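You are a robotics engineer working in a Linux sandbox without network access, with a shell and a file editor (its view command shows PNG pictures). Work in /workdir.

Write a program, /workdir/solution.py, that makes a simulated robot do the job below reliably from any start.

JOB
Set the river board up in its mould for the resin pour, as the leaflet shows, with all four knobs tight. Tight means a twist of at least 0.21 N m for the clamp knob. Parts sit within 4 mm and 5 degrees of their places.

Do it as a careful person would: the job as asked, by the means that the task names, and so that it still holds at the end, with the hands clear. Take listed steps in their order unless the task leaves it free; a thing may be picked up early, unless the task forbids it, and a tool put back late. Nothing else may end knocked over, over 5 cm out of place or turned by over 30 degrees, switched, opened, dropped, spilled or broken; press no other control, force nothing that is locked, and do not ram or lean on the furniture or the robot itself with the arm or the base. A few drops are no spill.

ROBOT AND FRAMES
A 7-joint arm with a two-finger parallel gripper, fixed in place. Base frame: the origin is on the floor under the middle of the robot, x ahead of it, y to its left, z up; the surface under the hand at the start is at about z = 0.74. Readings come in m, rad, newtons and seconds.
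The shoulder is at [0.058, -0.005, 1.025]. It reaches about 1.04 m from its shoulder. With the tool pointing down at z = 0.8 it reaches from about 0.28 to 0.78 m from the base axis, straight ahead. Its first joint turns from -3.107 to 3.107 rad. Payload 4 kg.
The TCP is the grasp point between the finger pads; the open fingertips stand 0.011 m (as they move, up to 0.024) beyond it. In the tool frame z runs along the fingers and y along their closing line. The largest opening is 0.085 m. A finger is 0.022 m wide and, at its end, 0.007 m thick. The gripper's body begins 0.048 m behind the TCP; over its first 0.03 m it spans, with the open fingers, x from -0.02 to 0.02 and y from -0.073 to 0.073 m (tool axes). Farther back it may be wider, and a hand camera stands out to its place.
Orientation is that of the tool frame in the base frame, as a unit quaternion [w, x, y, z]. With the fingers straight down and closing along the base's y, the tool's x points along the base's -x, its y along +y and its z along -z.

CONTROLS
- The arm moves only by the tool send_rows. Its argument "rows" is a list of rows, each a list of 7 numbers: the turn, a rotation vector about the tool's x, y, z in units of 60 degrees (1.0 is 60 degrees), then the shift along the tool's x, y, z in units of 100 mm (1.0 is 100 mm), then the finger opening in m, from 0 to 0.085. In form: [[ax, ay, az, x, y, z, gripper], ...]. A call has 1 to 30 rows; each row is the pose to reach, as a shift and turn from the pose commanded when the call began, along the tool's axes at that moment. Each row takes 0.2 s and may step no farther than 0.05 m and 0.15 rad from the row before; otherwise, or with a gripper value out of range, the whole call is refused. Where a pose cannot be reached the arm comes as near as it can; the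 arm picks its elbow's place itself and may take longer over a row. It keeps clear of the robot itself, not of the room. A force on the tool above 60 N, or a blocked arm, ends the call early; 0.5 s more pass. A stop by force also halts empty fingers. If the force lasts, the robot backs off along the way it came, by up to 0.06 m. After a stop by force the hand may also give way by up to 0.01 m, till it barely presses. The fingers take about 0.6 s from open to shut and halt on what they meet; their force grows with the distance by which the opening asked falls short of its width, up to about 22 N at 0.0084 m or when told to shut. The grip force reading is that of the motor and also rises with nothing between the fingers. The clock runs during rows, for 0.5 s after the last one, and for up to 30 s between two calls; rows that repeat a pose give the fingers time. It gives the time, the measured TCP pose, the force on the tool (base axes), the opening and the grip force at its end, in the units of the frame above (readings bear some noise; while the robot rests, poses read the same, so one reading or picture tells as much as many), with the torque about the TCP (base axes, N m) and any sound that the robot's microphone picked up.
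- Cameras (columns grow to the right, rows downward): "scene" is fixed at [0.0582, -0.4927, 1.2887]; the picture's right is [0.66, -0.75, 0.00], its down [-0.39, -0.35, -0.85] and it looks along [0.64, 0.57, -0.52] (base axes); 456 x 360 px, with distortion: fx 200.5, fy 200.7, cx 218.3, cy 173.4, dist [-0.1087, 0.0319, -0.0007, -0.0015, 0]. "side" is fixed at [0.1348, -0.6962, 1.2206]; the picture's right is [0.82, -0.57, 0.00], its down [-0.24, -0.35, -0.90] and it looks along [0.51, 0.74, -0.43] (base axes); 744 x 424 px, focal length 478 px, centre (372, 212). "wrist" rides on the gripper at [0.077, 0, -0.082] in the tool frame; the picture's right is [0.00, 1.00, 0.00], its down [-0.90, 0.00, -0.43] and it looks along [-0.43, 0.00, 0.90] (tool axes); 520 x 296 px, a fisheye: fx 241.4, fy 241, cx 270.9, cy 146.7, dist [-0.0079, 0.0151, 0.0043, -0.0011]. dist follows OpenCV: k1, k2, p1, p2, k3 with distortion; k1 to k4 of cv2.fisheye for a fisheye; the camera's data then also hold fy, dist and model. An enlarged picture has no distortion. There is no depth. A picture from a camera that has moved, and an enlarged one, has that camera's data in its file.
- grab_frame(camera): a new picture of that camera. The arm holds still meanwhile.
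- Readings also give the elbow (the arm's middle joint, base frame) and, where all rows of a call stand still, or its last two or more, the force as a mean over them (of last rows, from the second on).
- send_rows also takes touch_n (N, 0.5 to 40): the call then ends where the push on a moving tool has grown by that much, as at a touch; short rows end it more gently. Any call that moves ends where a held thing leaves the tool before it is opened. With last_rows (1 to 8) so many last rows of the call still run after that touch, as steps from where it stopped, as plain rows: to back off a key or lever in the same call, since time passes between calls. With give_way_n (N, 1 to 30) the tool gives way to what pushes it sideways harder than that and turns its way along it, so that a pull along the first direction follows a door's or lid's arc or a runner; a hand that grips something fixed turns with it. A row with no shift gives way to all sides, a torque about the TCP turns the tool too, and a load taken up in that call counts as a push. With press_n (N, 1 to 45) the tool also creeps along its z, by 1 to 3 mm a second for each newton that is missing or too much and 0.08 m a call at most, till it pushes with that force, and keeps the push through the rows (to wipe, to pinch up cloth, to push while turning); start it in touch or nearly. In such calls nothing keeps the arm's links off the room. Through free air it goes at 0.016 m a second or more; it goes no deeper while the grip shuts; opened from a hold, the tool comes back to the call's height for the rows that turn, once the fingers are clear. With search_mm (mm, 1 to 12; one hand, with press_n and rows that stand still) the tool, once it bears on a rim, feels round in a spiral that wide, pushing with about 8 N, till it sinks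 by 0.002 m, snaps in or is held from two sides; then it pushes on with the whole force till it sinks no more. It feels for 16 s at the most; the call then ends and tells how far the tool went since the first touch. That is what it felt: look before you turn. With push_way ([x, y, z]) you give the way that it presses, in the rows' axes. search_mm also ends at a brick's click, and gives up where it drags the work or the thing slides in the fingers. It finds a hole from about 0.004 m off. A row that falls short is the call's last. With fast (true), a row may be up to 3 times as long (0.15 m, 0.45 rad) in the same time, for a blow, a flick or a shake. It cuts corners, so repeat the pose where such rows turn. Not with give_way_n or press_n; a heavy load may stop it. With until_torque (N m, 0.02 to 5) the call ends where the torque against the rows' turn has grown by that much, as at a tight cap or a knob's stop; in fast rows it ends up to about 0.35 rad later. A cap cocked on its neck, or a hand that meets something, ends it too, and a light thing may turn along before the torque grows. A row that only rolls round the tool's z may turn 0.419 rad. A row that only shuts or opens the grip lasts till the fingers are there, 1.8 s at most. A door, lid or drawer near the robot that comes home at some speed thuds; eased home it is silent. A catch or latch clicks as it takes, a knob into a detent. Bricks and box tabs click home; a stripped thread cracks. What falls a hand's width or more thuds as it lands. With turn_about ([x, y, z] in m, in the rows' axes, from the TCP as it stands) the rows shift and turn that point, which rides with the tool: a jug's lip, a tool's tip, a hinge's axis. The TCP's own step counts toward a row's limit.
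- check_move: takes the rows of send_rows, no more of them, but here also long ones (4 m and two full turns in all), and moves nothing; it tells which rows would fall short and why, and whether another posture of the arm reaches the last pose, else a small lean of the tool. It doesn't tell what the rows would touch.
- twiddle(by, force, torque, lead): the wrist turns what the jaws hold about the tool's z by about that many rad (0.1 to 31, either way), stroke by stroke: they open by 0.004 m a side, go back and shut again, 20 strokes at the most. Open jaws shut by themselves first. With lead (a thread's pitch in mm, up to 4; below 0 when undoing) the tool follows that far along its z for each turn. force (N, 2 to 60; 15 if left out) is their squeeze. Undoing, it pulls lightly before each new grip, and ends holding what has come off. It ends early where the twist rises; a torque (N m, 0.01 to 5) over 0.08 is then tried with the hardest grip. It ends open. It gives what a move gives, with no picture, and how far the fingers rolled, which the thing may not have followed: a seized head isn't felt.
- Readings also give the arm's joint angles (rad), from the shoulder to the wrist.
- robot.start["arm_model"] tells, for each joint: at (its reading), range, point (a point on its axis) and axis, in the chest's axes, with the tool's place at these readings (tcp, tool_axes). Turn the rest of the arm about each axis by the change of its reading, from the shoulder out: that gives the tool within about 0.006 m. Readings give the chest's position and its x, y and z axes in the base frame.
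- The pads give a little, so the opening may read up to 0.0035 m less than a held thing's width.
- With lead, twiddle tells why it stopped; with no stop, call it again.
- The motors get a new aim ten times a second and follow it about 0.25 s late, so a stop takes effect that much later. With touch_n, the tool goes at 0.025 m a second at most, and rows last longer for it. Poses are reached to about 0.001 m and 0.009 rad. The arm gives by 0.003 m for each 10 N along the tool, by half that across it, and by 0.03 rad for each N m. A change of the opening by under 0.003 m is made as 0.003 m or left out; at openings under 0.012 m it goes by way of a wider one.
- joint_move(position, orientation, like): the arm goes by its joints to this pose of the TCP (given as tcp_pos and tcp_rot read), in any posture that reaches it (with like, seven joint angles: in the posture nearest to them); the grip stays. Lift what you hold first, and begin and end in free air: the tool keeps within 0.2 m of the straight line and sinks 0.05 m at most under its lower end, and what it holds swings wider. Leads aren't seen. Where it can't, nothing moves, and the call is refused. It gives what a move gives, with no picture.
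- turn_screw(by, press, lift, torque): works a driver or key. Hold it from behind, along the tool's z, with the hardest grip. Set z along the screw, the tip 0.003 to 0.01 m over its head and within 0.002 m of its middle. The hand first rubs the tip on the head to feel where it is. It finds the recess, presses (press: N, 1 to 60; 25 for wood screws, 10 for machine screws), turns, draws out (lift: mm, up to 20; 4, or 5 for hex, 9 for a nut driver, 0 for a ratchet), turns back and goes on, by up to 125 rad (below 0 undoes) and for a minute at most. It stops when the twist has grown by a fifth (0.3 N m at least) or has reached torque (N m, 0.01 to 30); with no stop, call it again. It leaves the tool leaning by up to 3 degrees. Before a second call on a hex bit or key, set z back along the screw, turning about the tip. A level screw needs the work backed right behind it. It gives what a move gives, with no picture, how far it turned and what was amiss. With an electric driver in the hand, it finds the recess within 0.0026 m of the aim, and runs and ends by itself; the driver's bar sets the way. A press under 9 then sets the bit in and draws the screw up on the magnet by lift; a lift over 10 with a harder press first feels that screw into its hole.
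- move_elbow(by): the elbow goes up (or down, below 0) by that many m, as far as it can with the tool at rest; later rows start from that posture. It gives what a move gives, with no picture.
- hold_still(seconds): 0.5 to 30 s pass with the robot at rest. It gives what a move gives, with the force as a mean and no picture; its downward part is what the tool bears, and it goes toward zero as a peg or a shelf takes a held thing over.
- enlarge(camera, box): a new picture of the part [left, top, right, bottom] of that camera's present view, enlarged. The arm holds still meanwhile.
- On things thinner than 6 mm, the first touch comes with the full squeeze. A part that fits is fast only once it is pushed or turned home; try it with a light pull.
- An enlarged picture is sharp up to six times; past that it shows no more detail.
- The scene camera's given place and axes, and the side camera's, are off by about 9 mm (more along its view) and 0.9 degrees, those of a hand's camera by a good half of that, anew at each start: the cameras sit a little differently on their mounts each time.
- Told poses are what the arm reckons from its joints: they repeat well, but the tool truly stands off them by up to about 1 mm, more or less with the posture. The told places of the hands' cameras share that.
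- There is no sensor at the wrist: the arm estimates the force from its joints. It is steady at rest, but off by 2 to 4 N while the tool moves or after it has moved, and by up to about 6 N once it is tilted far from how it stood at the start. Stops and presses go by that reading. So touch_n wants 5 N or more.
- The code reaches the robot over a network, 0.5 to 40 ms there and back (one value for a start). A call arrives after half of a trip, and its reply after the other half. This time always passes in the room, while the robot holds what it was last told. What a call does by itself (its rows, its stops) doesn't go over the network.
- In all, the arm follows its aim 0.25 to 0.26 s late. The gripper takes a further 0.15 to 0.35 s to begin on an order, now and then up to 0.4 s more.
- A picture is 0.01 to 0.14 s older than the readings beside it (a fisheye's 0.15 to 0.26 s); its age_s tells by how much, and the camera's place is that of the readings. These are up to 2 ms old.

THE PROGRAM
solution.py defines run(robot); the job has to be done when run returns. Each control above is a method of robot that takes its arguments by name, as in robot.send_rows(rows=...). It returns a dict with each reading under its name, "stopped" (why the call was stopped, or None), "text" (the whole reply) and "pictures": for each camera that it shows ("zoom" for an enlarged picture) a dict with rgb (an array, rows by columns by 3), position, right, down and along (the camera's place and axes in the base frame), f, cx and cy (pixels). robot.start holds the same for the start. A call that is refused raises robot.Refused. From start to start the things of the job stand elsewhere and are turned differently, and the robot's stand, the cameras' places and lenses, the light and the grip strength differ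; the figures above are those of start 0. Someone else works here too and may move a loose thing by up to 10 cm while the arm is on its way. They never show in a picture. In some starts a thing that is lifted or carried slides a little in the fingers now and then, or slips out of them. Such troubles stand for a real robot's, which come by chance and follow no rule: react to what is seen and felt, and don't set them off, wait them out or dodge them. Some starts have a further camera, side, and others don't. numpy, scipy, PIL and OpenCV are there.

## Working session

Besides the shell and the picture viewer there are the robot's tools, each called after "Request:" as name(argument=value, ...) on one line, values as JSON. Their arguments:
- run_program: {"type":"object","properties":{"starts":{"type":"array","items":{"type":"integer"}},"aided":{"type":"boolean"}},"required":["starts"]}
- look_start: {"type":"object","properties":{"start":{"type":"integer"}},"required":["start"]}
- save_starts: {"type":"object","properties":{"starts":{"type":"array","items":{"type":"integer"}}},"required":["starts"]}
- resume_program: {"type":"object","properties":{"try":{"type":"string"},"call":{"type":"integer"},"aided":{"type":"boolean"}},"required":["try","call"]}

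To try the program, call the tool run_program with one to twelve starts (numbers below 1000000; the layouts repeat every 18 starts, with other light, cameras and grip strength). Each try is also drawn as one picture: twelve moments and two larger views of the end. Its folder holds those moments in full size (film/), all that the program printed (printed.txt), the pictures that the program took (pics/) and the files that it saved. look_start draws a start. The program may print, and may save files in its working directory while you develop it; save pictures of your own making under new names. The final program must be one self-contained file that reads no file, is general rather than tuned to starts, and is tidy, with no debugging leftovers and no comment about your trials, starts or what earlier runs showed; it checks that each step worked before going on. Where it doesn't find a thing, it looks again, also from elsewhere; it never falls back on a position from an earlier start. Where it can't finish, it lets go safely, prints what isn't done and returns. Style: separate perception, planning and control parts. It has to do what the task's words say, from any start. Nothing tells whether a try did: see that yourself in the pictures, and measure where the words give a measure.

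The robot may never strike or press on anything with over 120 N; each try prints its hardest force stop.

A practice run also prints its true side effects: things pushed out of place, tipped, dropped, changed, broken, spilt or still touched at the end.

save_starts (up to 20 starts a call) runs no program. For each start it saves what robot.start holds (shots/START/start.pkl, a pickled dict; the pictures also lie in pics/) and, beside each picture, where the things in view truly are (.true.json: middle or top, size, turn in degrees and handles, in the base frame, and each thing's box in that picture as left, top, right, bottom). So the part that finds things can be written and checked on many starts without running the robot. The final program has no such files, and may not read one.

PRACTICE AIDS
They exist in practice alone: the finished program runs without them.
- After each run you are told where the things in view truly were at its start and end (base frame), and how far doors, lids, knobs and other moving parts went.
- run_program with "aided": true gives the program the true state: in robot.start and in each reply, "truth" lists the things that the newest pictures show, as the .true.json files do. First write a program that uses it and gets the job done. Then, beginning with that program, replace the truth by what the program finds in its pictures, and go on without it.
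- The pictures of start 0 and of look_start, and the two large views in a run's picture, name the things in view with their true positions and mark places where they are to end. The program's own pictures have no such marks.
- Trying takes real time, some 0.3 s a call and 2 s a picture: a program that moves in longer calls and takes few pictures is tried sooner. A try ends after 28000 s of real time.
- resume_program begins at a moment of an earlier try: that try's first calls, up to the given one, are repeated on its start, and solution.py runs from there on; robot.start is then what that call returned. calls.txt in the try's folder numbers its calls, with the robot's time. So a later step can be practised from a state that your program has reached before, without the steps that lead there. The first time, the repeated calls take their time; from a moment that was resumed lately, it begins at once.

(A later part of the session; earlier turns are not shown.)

View /workdir/tmp/side0.png

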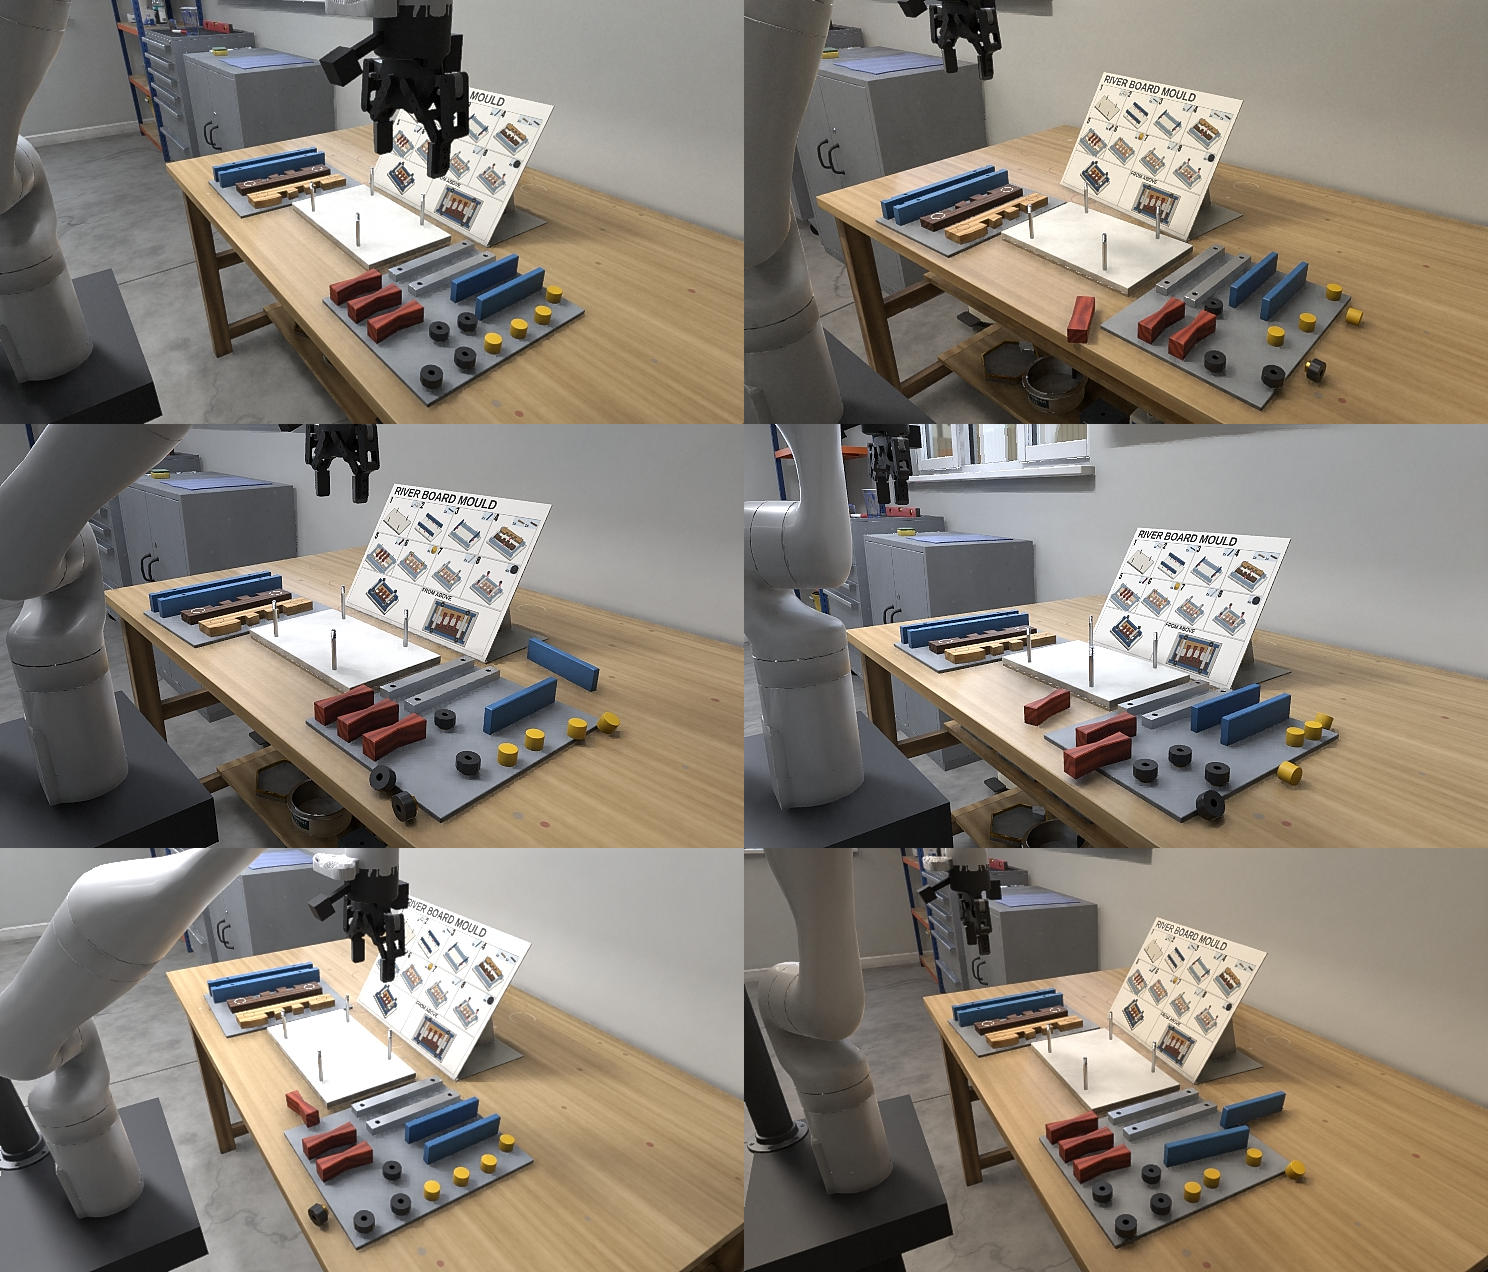

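View /workdir/tmp/side1.png

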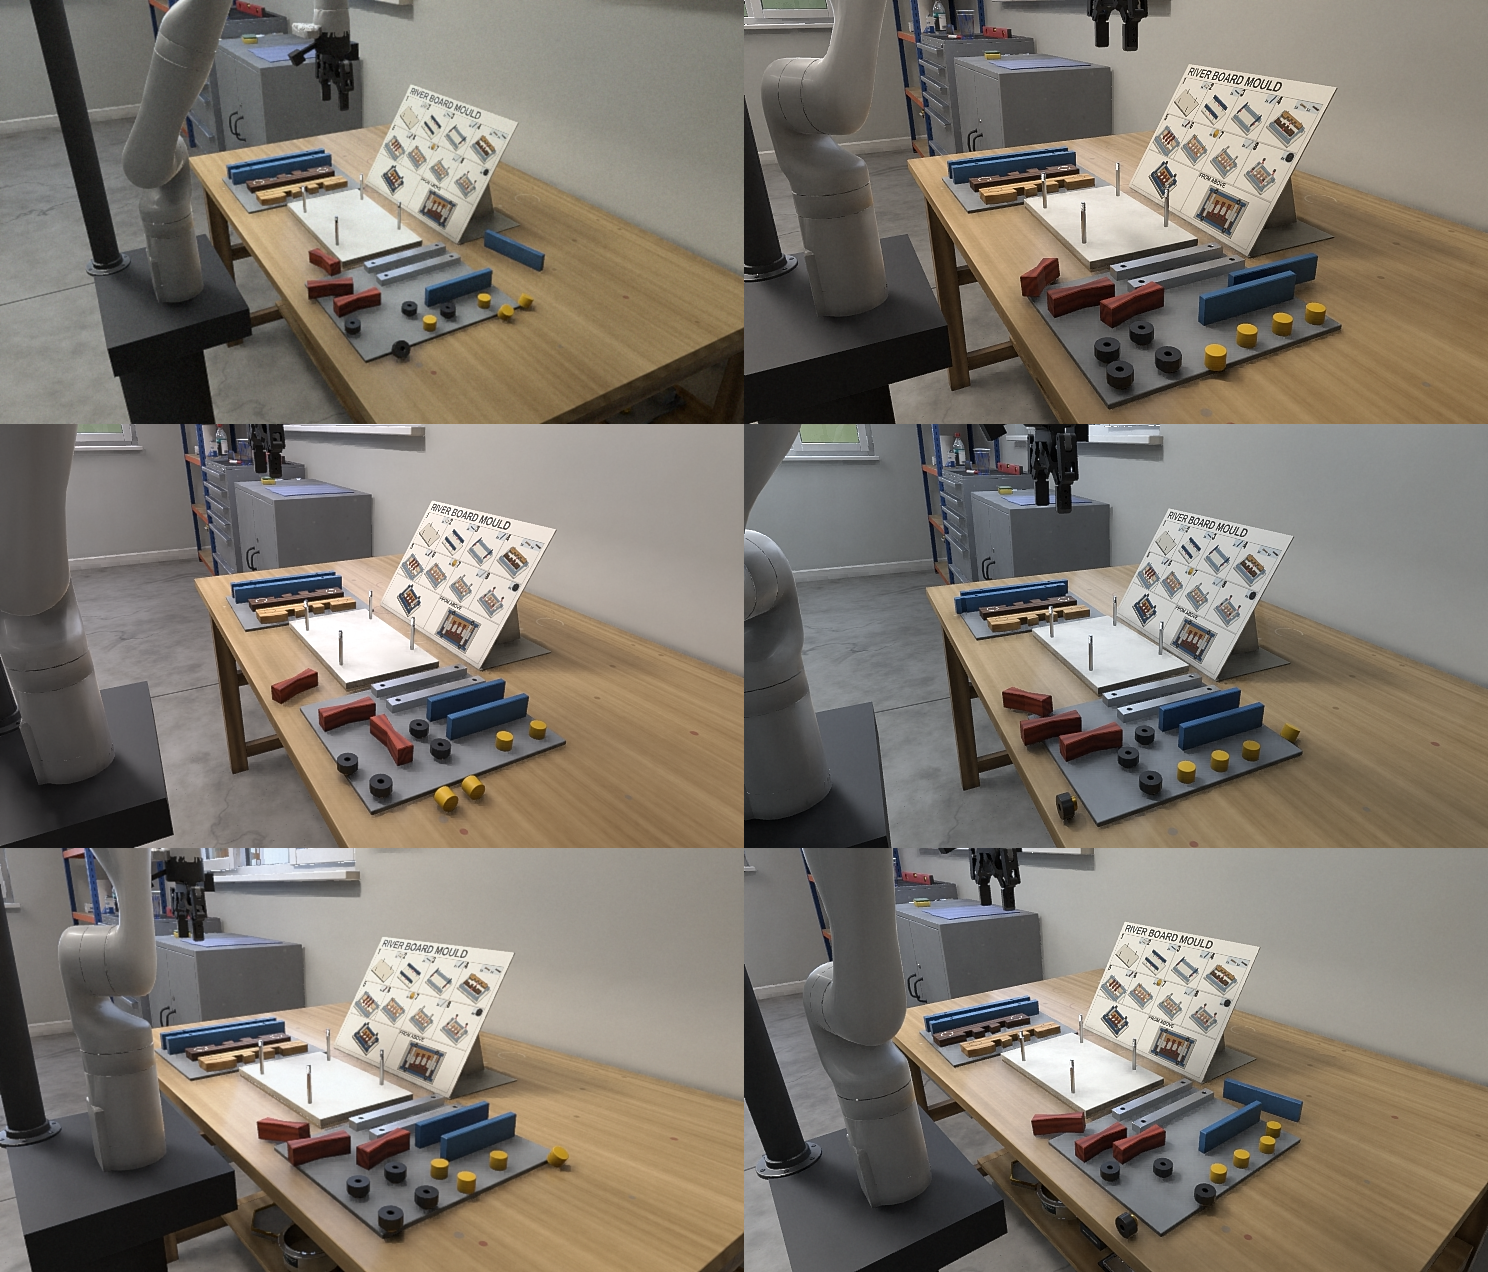

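View /workdir/tmp/side2.png

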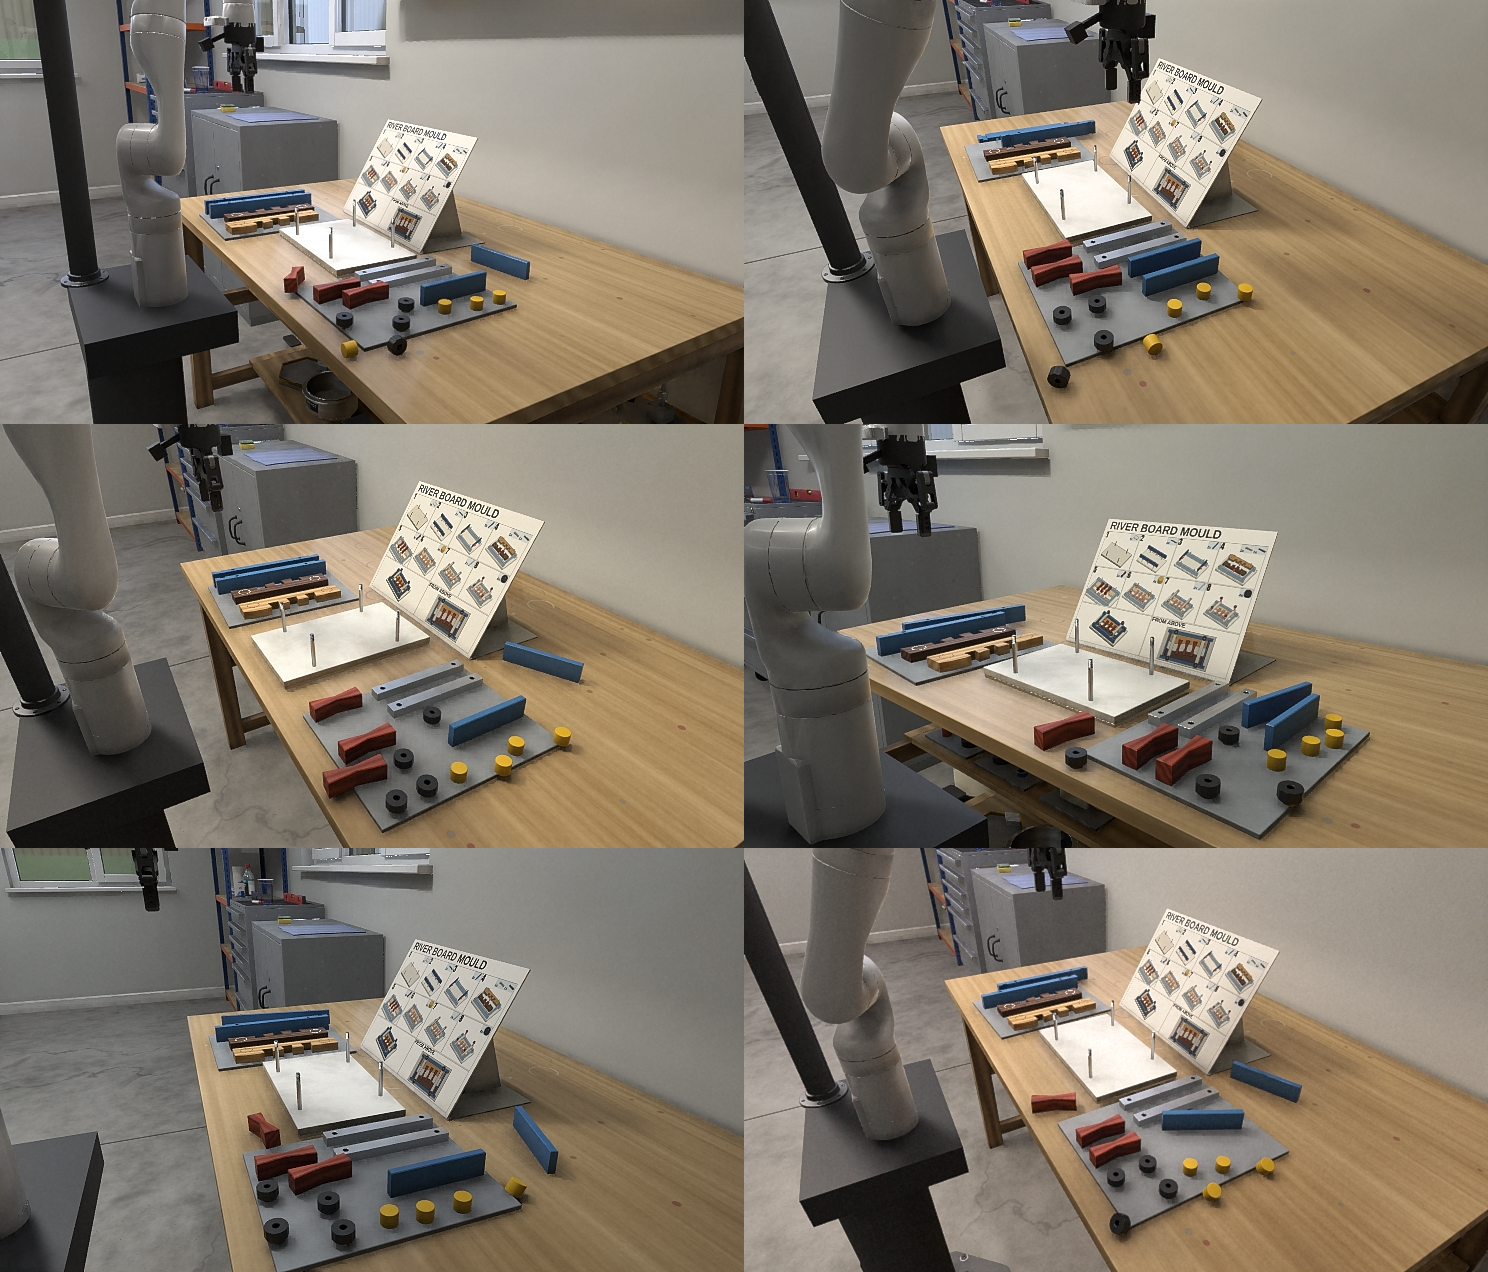

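```bash
cd /workdir; cat > solution.py <<'EOF'
import numpy as np, cv2, pickle
from scipy.spatial.transform import Rotation as Rot

def Rq(q): return Rot.from_quat([q[1],q[2],q[3],q[0]]).as_matrix()
def down(yaw=0, pitch=0):
    return Rot.from_euler('z',yaw).as_matrix() @ np.diag([-1.,1,-1]) @ Rot.from_euler('y',pitch).as_matrix()
class A:
    def __init__(s, robot):
        s.r=robot; s.last=robot.start; s.p=np.array(robot.start['tcp_pos']); s.R=Rq(robot.start['tcp_rot'])
    def go(s,p,R,g=0.085):
        p=np.array(p,float)
        d=s.R.T@(p-s.p); rv=Rot.from_matrix(s.R.T@R).as_rotvec()
        n=int(max(np.linalg.norm(d)/0.045, np.linalg.norm(rv)/0.14))+1
        rows=[list(rv*k/n/np.radians(60))+list(d*k/n*10)+[g] for k in range(1,n+1)]
        s.last=s.r.send_rows(rows=rows); s.p=p; s.R=R
        print(s.last['text'], list(s.last['pictures']))
        return s.last
def run(robot):
    a=A(robot)
    print(robot.start.get('truth'))
    print([m for m in dir(robot) if not m.startswith('_')])
    r=robot.enlarge(camera='side', box=[370,70,570,260]); print(r['text']); print({k:(v if k!='rgb' else v.shape) for k,v in r['pictures']['zoom'].items()})
    a.go([0.62,0.084,1.05], down(0,-0.5))
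    r=robot.grab_frame(camera='wrist'); print(r['text'])
    for box in ([130,0,390,148],[130,74,390,222],[180,20,280,110],[260,20,360,110],[180,90,280,180],[260,90,360,180]):
        r=robot.enlarge(camera='wrist', box=box); print(r['text']); print({k:(v if k!='rgb' else v.shape) for k,v in r['pictures']['zoom'].items()})
EOF
```

```text
(no output)
```

Request:
run_program(starts=[0], aided=true)

```text
start 0: the program ran to its end; ended at 3 s after 9 calls; force stops 0; side effects: none; picture: runs/002_start0/film.png
truly, at the start (base frame, m): mould base middle [0.651, 0.084, 0.785], turned -91.0 degrees; long mould wall middle [0.61, 0.515, 0.768], turned -1.0 degrees; short mould wall middle [0.68, -0.238, 0.768], turned -90.0 degrees; hold-down bar middle [0.66, -0.128, 0.756], turned -90.0 degrees; long mould wall middle [0.609, 0.466, 0.768], turned -1.0 degrees; short mould wall middle [0.68, -0.293, 0.768], turned -90.0 degrees; hold-down bar middle [0.66, -0.183, 0.756], turned -90.0 degrees; dark wood slab middle [0.607, 0.404, 0.758], turned -1.0 degrees; pale wood slab middle [0.605, 0.31, 0.758], turned -1.0 degrees; bow-tie key middle [0.489, -0.128, 0.763], turned -90.0 degrees; bow-tie key middle [0.489, -0.183, 0.763], turned -90.0 degrees; bow-tie key middle [0.489, -0.238, 0.763], turned -90.0 degrees; pressure pad middle [0.745, -0.328, 0.758], turned 8.0 degrees; pressure pad middle [0.685, -0.352, 0.758], turned -90.0 degrees; pressure pad middle [0.63, -0.352, 0.758], turned -90.0 degrees; pressure pad middle [0.575, -0.352, 0.758], turned -90.0 degrees
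truly, at the end (base frame, m): mould base middle [0.651, 0.084, 0.785], turned -91.0 degrees; long mould wall middle [0.61, 0.515, 0.768], turned -1.0 degrees; short mould wall middle [0.68, -0.238, 0.768], turned -90.0 degrees; hold-down bar middle [0.66, -0.128, 0.756], turned -90.0 degrees; long mould wall middle [0.609, 0.466, 0.768], turned -1.0 degrees; short mould wall middle [0.68, -0.293, 0.768], turned -90.0 degrees; hold-down bar middle [0.66, -0.183, 0.756], turned -90.0 degrees; dark wood slab middle [0.607, 0.404, 0.758], turned -1.0 degrees; pale wood slab middle [0.605, 0.31, 0.758], turned -1.0 degrees; bow-tie key middle [0.489, -0.128, 0.763], turned -90.0 degrees; bow-tie key middle [0.489, -0.183, 0.763], turned -90.0 degrees; bow-tie key middle [0.489, -0.238, 0.763], turned -90.0 degrees; pressure pad middle [0.745, -0.328, 0.758], turned 8.0 degrees; pressure pad middle [0.685, -0.352, 0.758], turned -90.0 degrees; pressure pad middle [0.63, -0.352, 0.758], turned -90.0 degrees; pressure pad middle [0.575, -0.352, 0.758], turned -90.0 degrees
ight': array([ 0.823 , -0.5681,  0.    ]), 'down': array([-0.2448, -0.3546, -0.9024]), 'along': array([ 0.5126,  0.7427, -0.4309]), 'f': 1065.9, 'cx': 153.3, 'cy': 316.9, 'age_s': 0.106, 'rgb': (424, 744, 3)}
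clock: 2.7
tcp_pos: [0.6202, 0.0836, 1.0504]
tcp_rot: [0.247, -0.002, 0.969, -0.003]
contact_force: [-0.4, 2.1, 0.3]
torque: [-0.26, 0.01, -0.18]
width: 0.0853
finger_force: 0.1
joint angles: [0.756, 0.351, 0.771, 1.63, -0.29, 0.766, -3.056]
elbow: [0.173, 0.0972, 1.4182]
joints allow a turn about the tool's z of: [0.524, -6.283]
chest position: [0.0, -0.0, 1.0247]
chest axes: [[1.0, 0.0, 0.0], [0.0, 1.0, 0.0], [0.0, 0.0, 1.0]] []
taken
1.54 times; it has an f, cx and cy of its own
{'position': array([0.5138, 0.084 , 1.0844]), 'right': array([-0.0046,  1.    , -0.0058]), 'down': array([0.5867, 0.0074, 0.8098]), 'along': array([ 8.098e-01,  4.000e-04, -5.867e-01]), 'f': 371.7, 'cx': 287.2, 'cy': 408.5, 'age_s': 0.158, 'rgb': (520, 520, 3)}
1.73 times; it has an f, cx and cy of its own
{'position': array([0.5138, 0.0839, 1.0844]), 'right': array([-0.0046,  1.    , -0.0057]), 'down': array([0.5864, 0.0073, 0.81  ]), 'along': array([ 8.100e-01,  5.000e-04, -5.864e-01]), 'f': 417.2, 'cx': 286.6, 'cy': 256.9, 'age_s': 0.165, 'rgb': (520, 520, 3)}
4.47 times; it has an f, cx and cy of its own
{'position': array([0.5138, 0.0837, 1.0845]), 'right': array([-0.0044,  1.    , -0.0055]), 'down': array([0.5859, 0.0071, 0.8103]), 'along': array([ 8.103e-01,  4.000e-04, -5.860e-01]), 'f': 1078.9, 'cx': 474.6, 'cy': 673.9, 'age_s': 0.182, 'rgb': (520, 520, 3)}
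4.49 times; it has an f, cx and cy of its own
{'position': array([0.5138, 0.0835, 1.0846]), 'right': array([-0.0044,  1.    , -0.0054]), 'down': array([0.5857, 0.0069, 0.8105]), 'along': array([ 8.105e-01,  4.000e-04, -5.857e-01]), 'f': 1083.6, 'cx': 53.9, 'cy': 674.9, 'age_s': 0.188, 'rgb': (520, 520, 3)}
4.87 times; it has an f, cx and cy of its own
{'position': array([0.5138, 0.0834, 1.0846]), 'right': array([-0.0044,  1.    , -0.0053]), 'down': array([0.5856, 0.0069, 0.8106]), 'along': array([ 8.106e-01,  5.000e-04, -5.856e-01]), 'f': 1176.0, 'cx': 474.9, 'cy': 321.9, 'age_s': 0.162, 'rgb': (520, 520, 3)}
4.88 times; it has an f, cx and cy of its own
{'position': array([0.5138, 0.0833, 1.0846]), 'right': array([-0.0044,  1.    , -0.0052]), 'down': array([0.5856, 0.0068, 0.8105]), 'along': array([ 8.106e-01,  6.000e-04, -5.856e-01]), 'f': 1178.8, 'cx': 54.3, 'cy': 322.1, 'age_s': 0.178, 'rgb': (520, 520, 3)}
```

```bash
cd /workdir; ls -R runs/002_start0; cat runs/002_start0/calls.txt; head -c 5000 runs/002_start0/printed.txt
```

```text
runs/002_start0:
calls.txt
film
film.png
pics
printed.txt
solution.py

runs/002_start0/film:
00_0s.png
01_0s.png
02_0s.png
03_0s.png
04_0s.png
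05_0s.png
06_3s.png
07_3s.png
08_3s.png
09_3s.png
10_3s.png
11_3s.png

runs/002_start0/pics:
000_scene.json
000_scene.png
000_side.json
000_side.png
000_wrist.json
000_wrist.png
001_zoom.json
001_zoom.png
003_wrist.json
003_wrist.png
004_zoom.json
004_zoom.png
005_zoom.json
005_zoom.png
006_zoom.json
006_zoom.png
007_zoom.json
007_zoom.png
008_zoom.json
008_zoom.png
009_zoom.json
009_zoom.png
1 0.0 s enlarge
2 2.7 s send_rows
3 2.8 s grab_frame
4 2.8 s enlarge
5 2.8 s enlarge
6 2.9 s enlarge
7 2.9 s enlarge
8 3.0 s enlarge
9 3.0 s enlarge
[{'name': 'mould base', 'centre': [0.651, 0.084, 0.785], 'size': [0.33, 0.2, 0.091], 'yaw': -91.0, 'tilt': 0, 'foot_top_z': [0.74, 0.831]}, {'name': 'long mould wall', 'centre': [0.61, 0.515, 0.768], 'size': [0.3, 0.018, 0.04], 'yaw': -1.0, 'tilt': 0, 'foot_top_z': [0.748, 0.788]}, {'name': 'short mould wall', 'centre': [0.68, -0.238, 0.768], 'size': [0.012, 0.149, 0.04], 'yaw': -90.0, 'tilt': 0, 'foot_top_z': [0.748, 0.788]}, {'name': 'hold-down bar', 'centre': [0.66, -0.128, 0.756], 'size': [0.022, 0.192, 0.016], 'yaw': -90.0, 'tilt': 0, 'foot_top_z': [0.748, 0.764]}, {'name': 'long mould wall', 'centre': [0.609, 0.466, 0.768], 'size': [0.3, 0.018, 0.04], 'yaw': -1.0, 'tilt': 0, 'foot_top_z': [0.748, 0.788]}, {'name': 'short mould wall', 'centre': [0.68, -0.293, 0.768], 'size': [0.012, 0.149, 0.04], 'yaw': -90.0, 'tilt': 0, 'foot_top_z': [0.748, 0.788]}, {'name': 'hold-down bar', 'centre': [0.66, -0.183, 0.756], 'size': [0.022, 0.192, 0.016], 'yaw': -90.0, 'tilt': 0, 'foot_top_z': [0.748, 0.764]}, {'name': 'dark wood slab', 'centre': [0.607, 0.404, 0.758], 'size': [0.248, 0.054, 0.02], 'yaw': -1.0, 'tilt': 0, 'foot_top_z': [0.748, 0.768]}, {'name': 'pale wood slab', 'centre': [0.605, 0.31, 0.758], 'size': [0.248, 0.055, 0.02], 'yaw':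 -1.0, 'tilt': 0, 'foot_top_z': [0.748, 0.768]}, {'name': 'bow-tie key', 'centre': [0.489, -0.128, 0.763], 'size': [0.025, 0.088, 0.03], 'yaw': -90.0, 'tilt': 0, 'foot_top_z': [0.748, 0.778]}, {'name': 'bow-tie key', 'centre': [0.489, -0.183, 0.763], 'size': [0.025, 0.088, 0.03], 'yaw': -90.0, 'tilt': 0, 'foot_top_z': [0.748, 0.778]}, {'name': 'bow-tie key', 'centre': [0.489, -0.238, 0.763], 'size': [0.025, 0.088, 0.03], 'yaw': -90.0, 'tilt': 0, 'foot_top_z': [0.748, 0.778]}, {'name': 'pressure pad', 'centre': [0.745, -0.328, 0.758], 'size': [0.024, 0.024, 0.02], 'yaw': 8.0, 'tilt': 0, 'foot_top_z': [0.748, 0.768]}, {'name': 'pressure pad', 'centre': [0.685, -0.352, 0.758], 'size': [0.024, 0.024, 0.02], 'yaw': -90.0, 'tilt': 0, 'foot_top_z': [0.748, 0.768]}, {'name': 'pressure pad', 'centre': [0.63, -0.352, 0.758], 'size': [0.024, 0.024, 0.02], 'yaw': -90.0, 'tilt': 0, 'foot_top_z': [0.748, 0.768]}, {'name': 'pressure pad', 'centre': [0.575, -0.352, 0.758], 'size': [0.024, 0.024, 0.02], 'yaw': -90.0, 'tilt': 0, 'foot_top_z': [0.748, 0.768]}]
['Refused', 'start']
2.23 times; it has an f, cx and cy of its own
{'position': array([ 0.1348, -0.6962,  1.2206]), 'right': array([ 0.823 , -0.5681,  0.    ]), 'down': array([-0.2448, -0.3546, -0.9024]), 'along': array([ 0.5126,  0.7427, -0.4309]), 'f': 1065.9, 'cx': 153.3, 'cy': 316.9, 'age_s': 0.106, 'rgb': (424, 744, 3)}
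clock: 2.7
tcp_pos: [0.6202, 0.0836, 1.0504]
tcp_rot: [0.247, -0.002, 0.969, -0.003]
contact_force: [-0.4, 2.1, 0.3]
torque: [-0.26, 0.01, -0.18]
width: 0.0853
finger_force: 0.1
joint angles: [0.756, 0.351, 0.771, 1.63, -0.29, 0.766, -3.056]
elbow: [0.173, 0.0972, 1.4182]
joints allow a turn about the tool's z of: [0.524, -6.283]
chest position: [0.0, -0.0, 1.0247]
chest axes: [[1.0, 0.0, 0.0], [0.0, 1.0, 0.0], [0.0, 0.0, 1.0]] []
taken
1.54 times; it has an f, cx and cy of its own
{'position': array([0.5138, 0.084 , 1.0844]), 'right': array([-0.0046,  1.    , -0.0058]), 'down': array([0.5867, 0.0074, 0.8098]), 'along': array([ 8.098e-01,  4.000e-04, -5.867e-01]), 'f': 371.7, 'cx': 287.2, 'cy': 408.5, 'age_s': 0.158, 'rgb': (520, 520, 3)}
1.73 times; it has an f, cx and cy of its own
{'position': array([0.5138, 0.0839, 1.0844]), 'right': array([-0.0046,  1.    , -0.0057]), 'down': array([0.5864, 0.0073, 0.81  ]), 'along': array([ 8.100e-01,  5.000e-04, -5.864e-01]), 'f': 417.2, 'cx': 286.6, 'cy': 256.9, 'age_s': 0.165, 'rgb': (520, 520, 3)}
4.47 times; it has an f, cx and cy of its own
{'position': array([0.5138, 0.0837, 1.0845]), 'right': array([-0.0044,  1.    , -0.0055]), 'down': array([0.5859, 0.0071, 0.8103]), 'along': array([ 8.103e-01,  4.000e-04, -5.860e-01]), 'f': 1078.9, 'cx': 474.6, 'cy': 673.9, 'age_s': 0.182, 'rgb': (520, 520, 3)}
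4.49 times; it has an f, cx and cy of its own
{'position': array([0.5138, 0.0835, 1.0846]), 'right': array([-0.0044,  1.    , -0.0054]), 'down': array([0.5857, 0.0069, 0.8105]), 'along': array([ 8.105e-01,  4.000e-04, -5.857e-01]), 'f': 1083.6, 'cx': 53.9, 'cy': 674.9, 'age_s': 0.188, 'rgb': (520, 520, 3)}
4.87 times; it has an f, cx and cy of its own
{'position': array([0.5138, 0.0834, 1.0846]), 'right': array([-0.0044,  1.    , -0.0053]), 'down': array([0.5856, 0.0069, 0.8106]), 'along': array([ 8.106e-01,  5.000e-04, -5.856e-01]), 'f': 1176.0, 'cx': 474.9, 'cy': 321.9, 'age_s': 0.162, 'rgb': (520, 520, 3)}
4.88 times; it has an f, cx and cy of its own
{'position': array([0.5138, 0.0833, 1.0846]), 'right': array([-0.0044,  1.    , -0.0052]), 'down': array([0.5856, 0.0068, 0.8105]), 'along': array([ 8.106e-01,  6.000e-04, -5.856e-01]), 'f': 1178.8, 'cx': 54.3, 'cy': 322.1, 'age_s': 0.178, 'rgb': (520, 520, 3)}
```

View /workdir/runs/002_start0/pics/005_zoom.png

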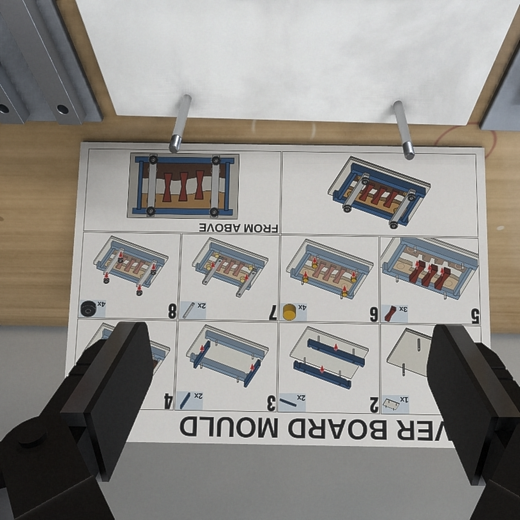

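View /workdir/runs/002_start0/pics/003_wrist.png

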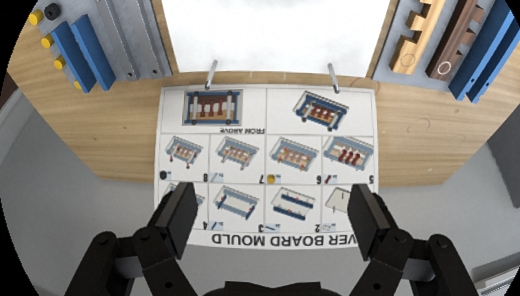

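View /workdir/runs/002_start0/film.png

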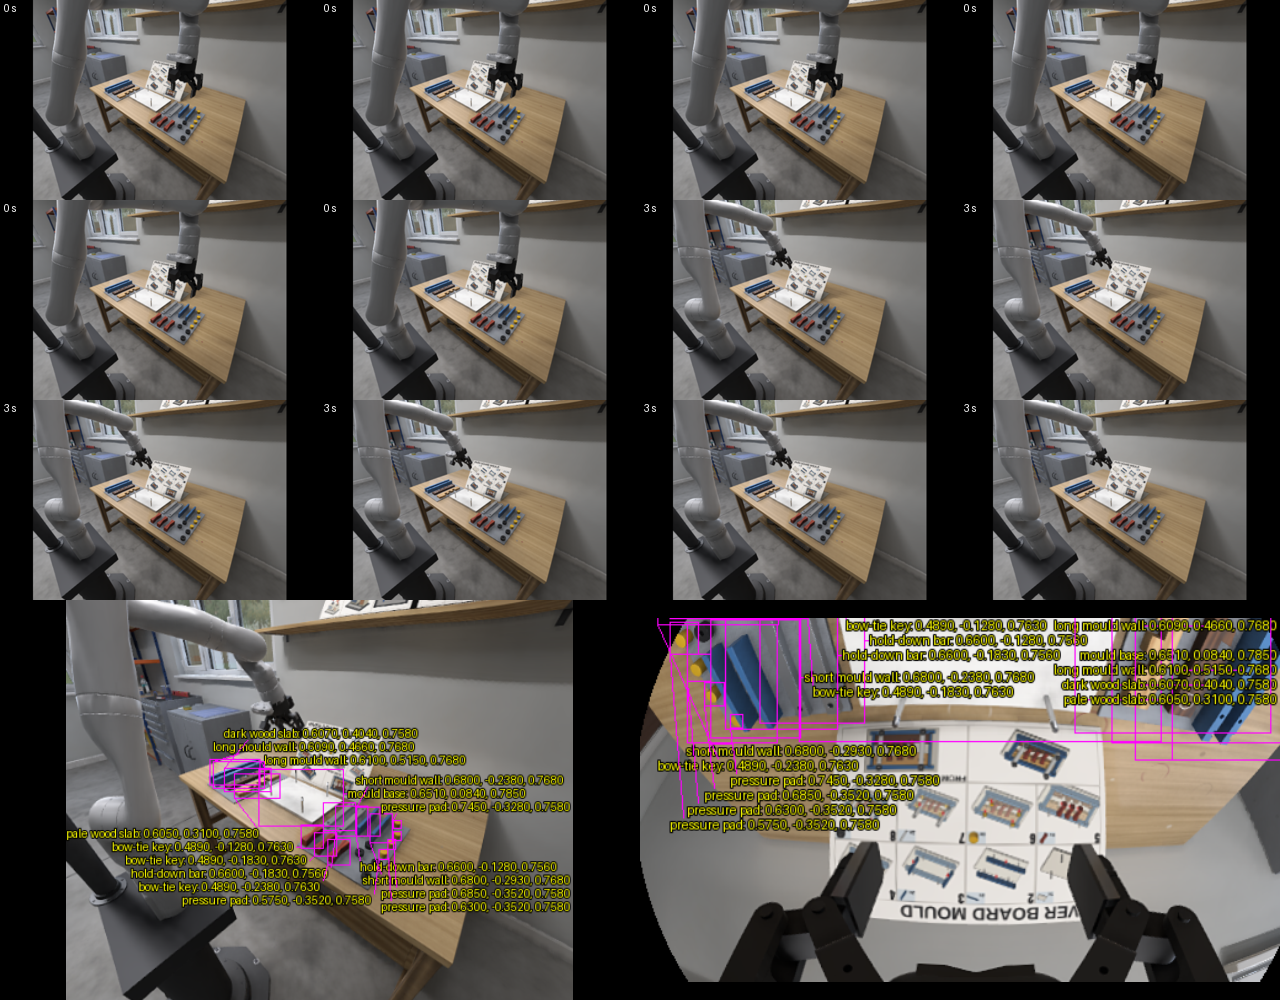

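```bash
cd /workdir; cat > tmp/exp_head.py <<'EOF'
import numpy as np, cv2, pickle
from scipy.spatial.transform import Rotation as Rot

def Rq(q): return Rot.from_quat([q[1],q[2],q[3],q[0]]).as_matrix()
def down(yaw=0, pitch=0):
    return Rot.from_euler('z',yaw).as_matrix() @ np.diag([-1.,1,-1]) @ Rot.from_euler('y',pitch).as_matrix()
def proj(c,P):
    d=np.array(P)-c['position']; x,y,z=d@c['right'],d@c['down'],d@c['along']
    r=np.hypot(x,y); th=np.arctan2(r,z); k=c['dist']
    td=th*(1+k[0]*th**2+k[1]*th**4+k[2]*th**6+k[3]*th**8)
    return np.array([c['cx']+c['f']*td*x/r, c['cy']+c['fy']*td*y/r])
class A:
    def __init__(s, robot):
        s.r=robot; s.last=robot.start; s.p=np.array(robot.start['tcp_pos']); s.R=Rq(robot.start['tcp_rot'])
    def go(s,p,R,g=0.085,**kw):
        p=np.array(p,float)
        d=s.R.T@(p-s.p); rv=Rot.from_matrix(s.R.T@R).as_rotvec()
        n=int(max(np.linalg.norm(d)/0.045, np.linalg.norm(rv)/0.14))+1
        rows=[list(rv*k/n/np.radians(60))+list(d*k/n*10)+[g] for k in range(1,n+1)]
        s.last=s.r.send_rows(rows=rows,**kw); s.p=p; s.R=R
        print(np.round(p,4), s.last['tcp_pos'], s.last['tcp_rot'], s.last['joint angles'], s.last['stopped'])
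        return s.last
    def zoom(s,c,P,half):
        u=proj(c,P); u=np.clip(u,[half,half],[520-half,296-half])
        return s.r.enlarge(camera='wrist', box=[float(u[0]-half),float(u[1]-half),float(u[0]+half),float(u[1]+half)])
EOF
cat tmp/exp_head.py > solution.py; cat >> solution.py <<'EOF'
def run(robot):
    a=A(robot)
    a.go([0.66,0.084,1.02], down(0,-0.75))
    r=robot.grab_frame(camera='wrist')
    a.go([0.72,0.084,1.02], down(0,-0.75))
    r=robot.grab_frame(camera='wrist')
    for y in (30,90,150):
        for x in (170,235,300,365):
            r=robot.enlarge(camera='wrist', box=[x-43,max(y-43,0),x+43,y+43])
EOF
```

```text
(no output)
```

Request:
run_program(starts=[0])

```text
start 0: the program ran to its end; ended at 4 s after 16 calls; force stops 0; side effects: none; picture: runs/003_start0/film.png
truly, at the start (base frame, m): mould base middle [0.651, 0.084, 0.785], turned -91.0 degrees; long mould wall middle [0.61, 0.515, 0.768], turned -1.0 degrees; short mould wall middle [0.68, -0.238, 0.768], turned -90.0 degrees; hold-down bar middle [0.66, -0.128, 0.756], turned -90.0 degrees; long mould wall middle [0.609, 0.466, 0.768], turned -1.0 degrees; short mould wall middle [0.68, -0.293, 0.768], turned -90.0 degrees; hold-down bar middle [0.66, -0.183, 0.756], turned -90.0 degrees; dark wood slab middle [0.607, 0.404, 0.758], turned -1.0 degrees; pale wood slab middle [0.605, 0.31, 0.758], turned -1.0 degrees; bow-tie key middle [0.489, -0.128, 0.763], turned -90.0 degrees; bow-tie key middle [0.489, -0.183, 0.763], turned -90.0 degrees; bow-tie key middle [0.489, -0.238, 0.763], turned -90.0 degrees; pressure pad middle [0.745, -0.328, 0.758], turned 8.0 degrees; pressure pad middle [0.685, -0.352, 0.758], turned -90.0 degrees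; pressure pad middle [0.63, -0.352, 0.758], turned -90.0 degrees; pressure pad middle [0.575, -0.352, 0.758], turned -90.0 degrees
truly, at the end (base frame, m): mould base middle [0.651, 0.084, 0.785], turned -91.0 degrees; long mould wall middle [0.61, 0.515, 0.768], turned -1.0 degrees; short mould wall middle [0.68, -0.238, 0.768], turned -90.0 degrees; hold-down bar middle [0.66, -0.128, 0.756], turned -90.0 degrees; long mould wall middle [0.609, 0.466, 0.768], turned -1.0 degrees; short mould wall middle [0.68, -0.293, 0.768], turned -90.0 degrees; hold-down bar middle [0.66, -0.183, 0.756], turned -90.0 degrees; dark wood slab middle [0.607, 0.404, 0.758], turned -1.0 degrees; pale wood slab middle [0.605, 0.31, 0.758], turned -1.0 degrees; bow-tie key middle [0.489, -0.128, 0.763], turned -90.0 degrees; bow-tie key middle [0.489, -0.183, 0.763], turned -90.0 degrees; bow-tie key middle [0.489, -0.238, 0.763], turned -90.0 degrees; pressure pad middle [0.745, -0.328, 0.758], turned 8.0 degrees; pressure pad middle [0.685, -0.352, 0.758], turned -90.0 degrees; pressure pad middle [0.63, -0.352, 0.758], turned -90.0 degrees; pressure pad middle [0.575, -0.352, 0.758], turned -90.0 degrees
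[0.66  0.084 1.02 ] [0.6601, 0.0838, 1.0197] [0.364, -0.002, 0.931, -0.002] [0.695, 0.372, 0.649, 1.845, -0.421, 0.269, -2.939] None
[0.72  0.084 1.02 ] [0.7204, 0.0834, 1.0188] [0.364, -0.002, 0.931, -0.001] [0.642, 0.515, 0.698, 1.655, -0.648, 0.38, -2.756] None
```

```bash
cd /workdir; python3 -c "
import cv2, numpy as np, glob
fs=sorted(glob.glob('runs/003_start0/pics/*zoom.png'))
ims=[cv2.resize(cv2.imread(f),(520,520)) for f in fs]
m=np.vstack([np.hstack(ims[4*j:4*j+4]) for j in range(3)])[::-1,::-1]
cv2.imwrite('tmp/m.png',m)
cv2.imwrite('tmp/m1.png',m[:1040,:1040])
cv2.imwrite('tmp/m2.png',m[:1040,1040:])
cv2.imwrite('tmp/m3.png',m[520:,:1040])
cv2.imwrite('tmp/m4.png',m[520:,1040:])
"
```

```text
(no output)
```

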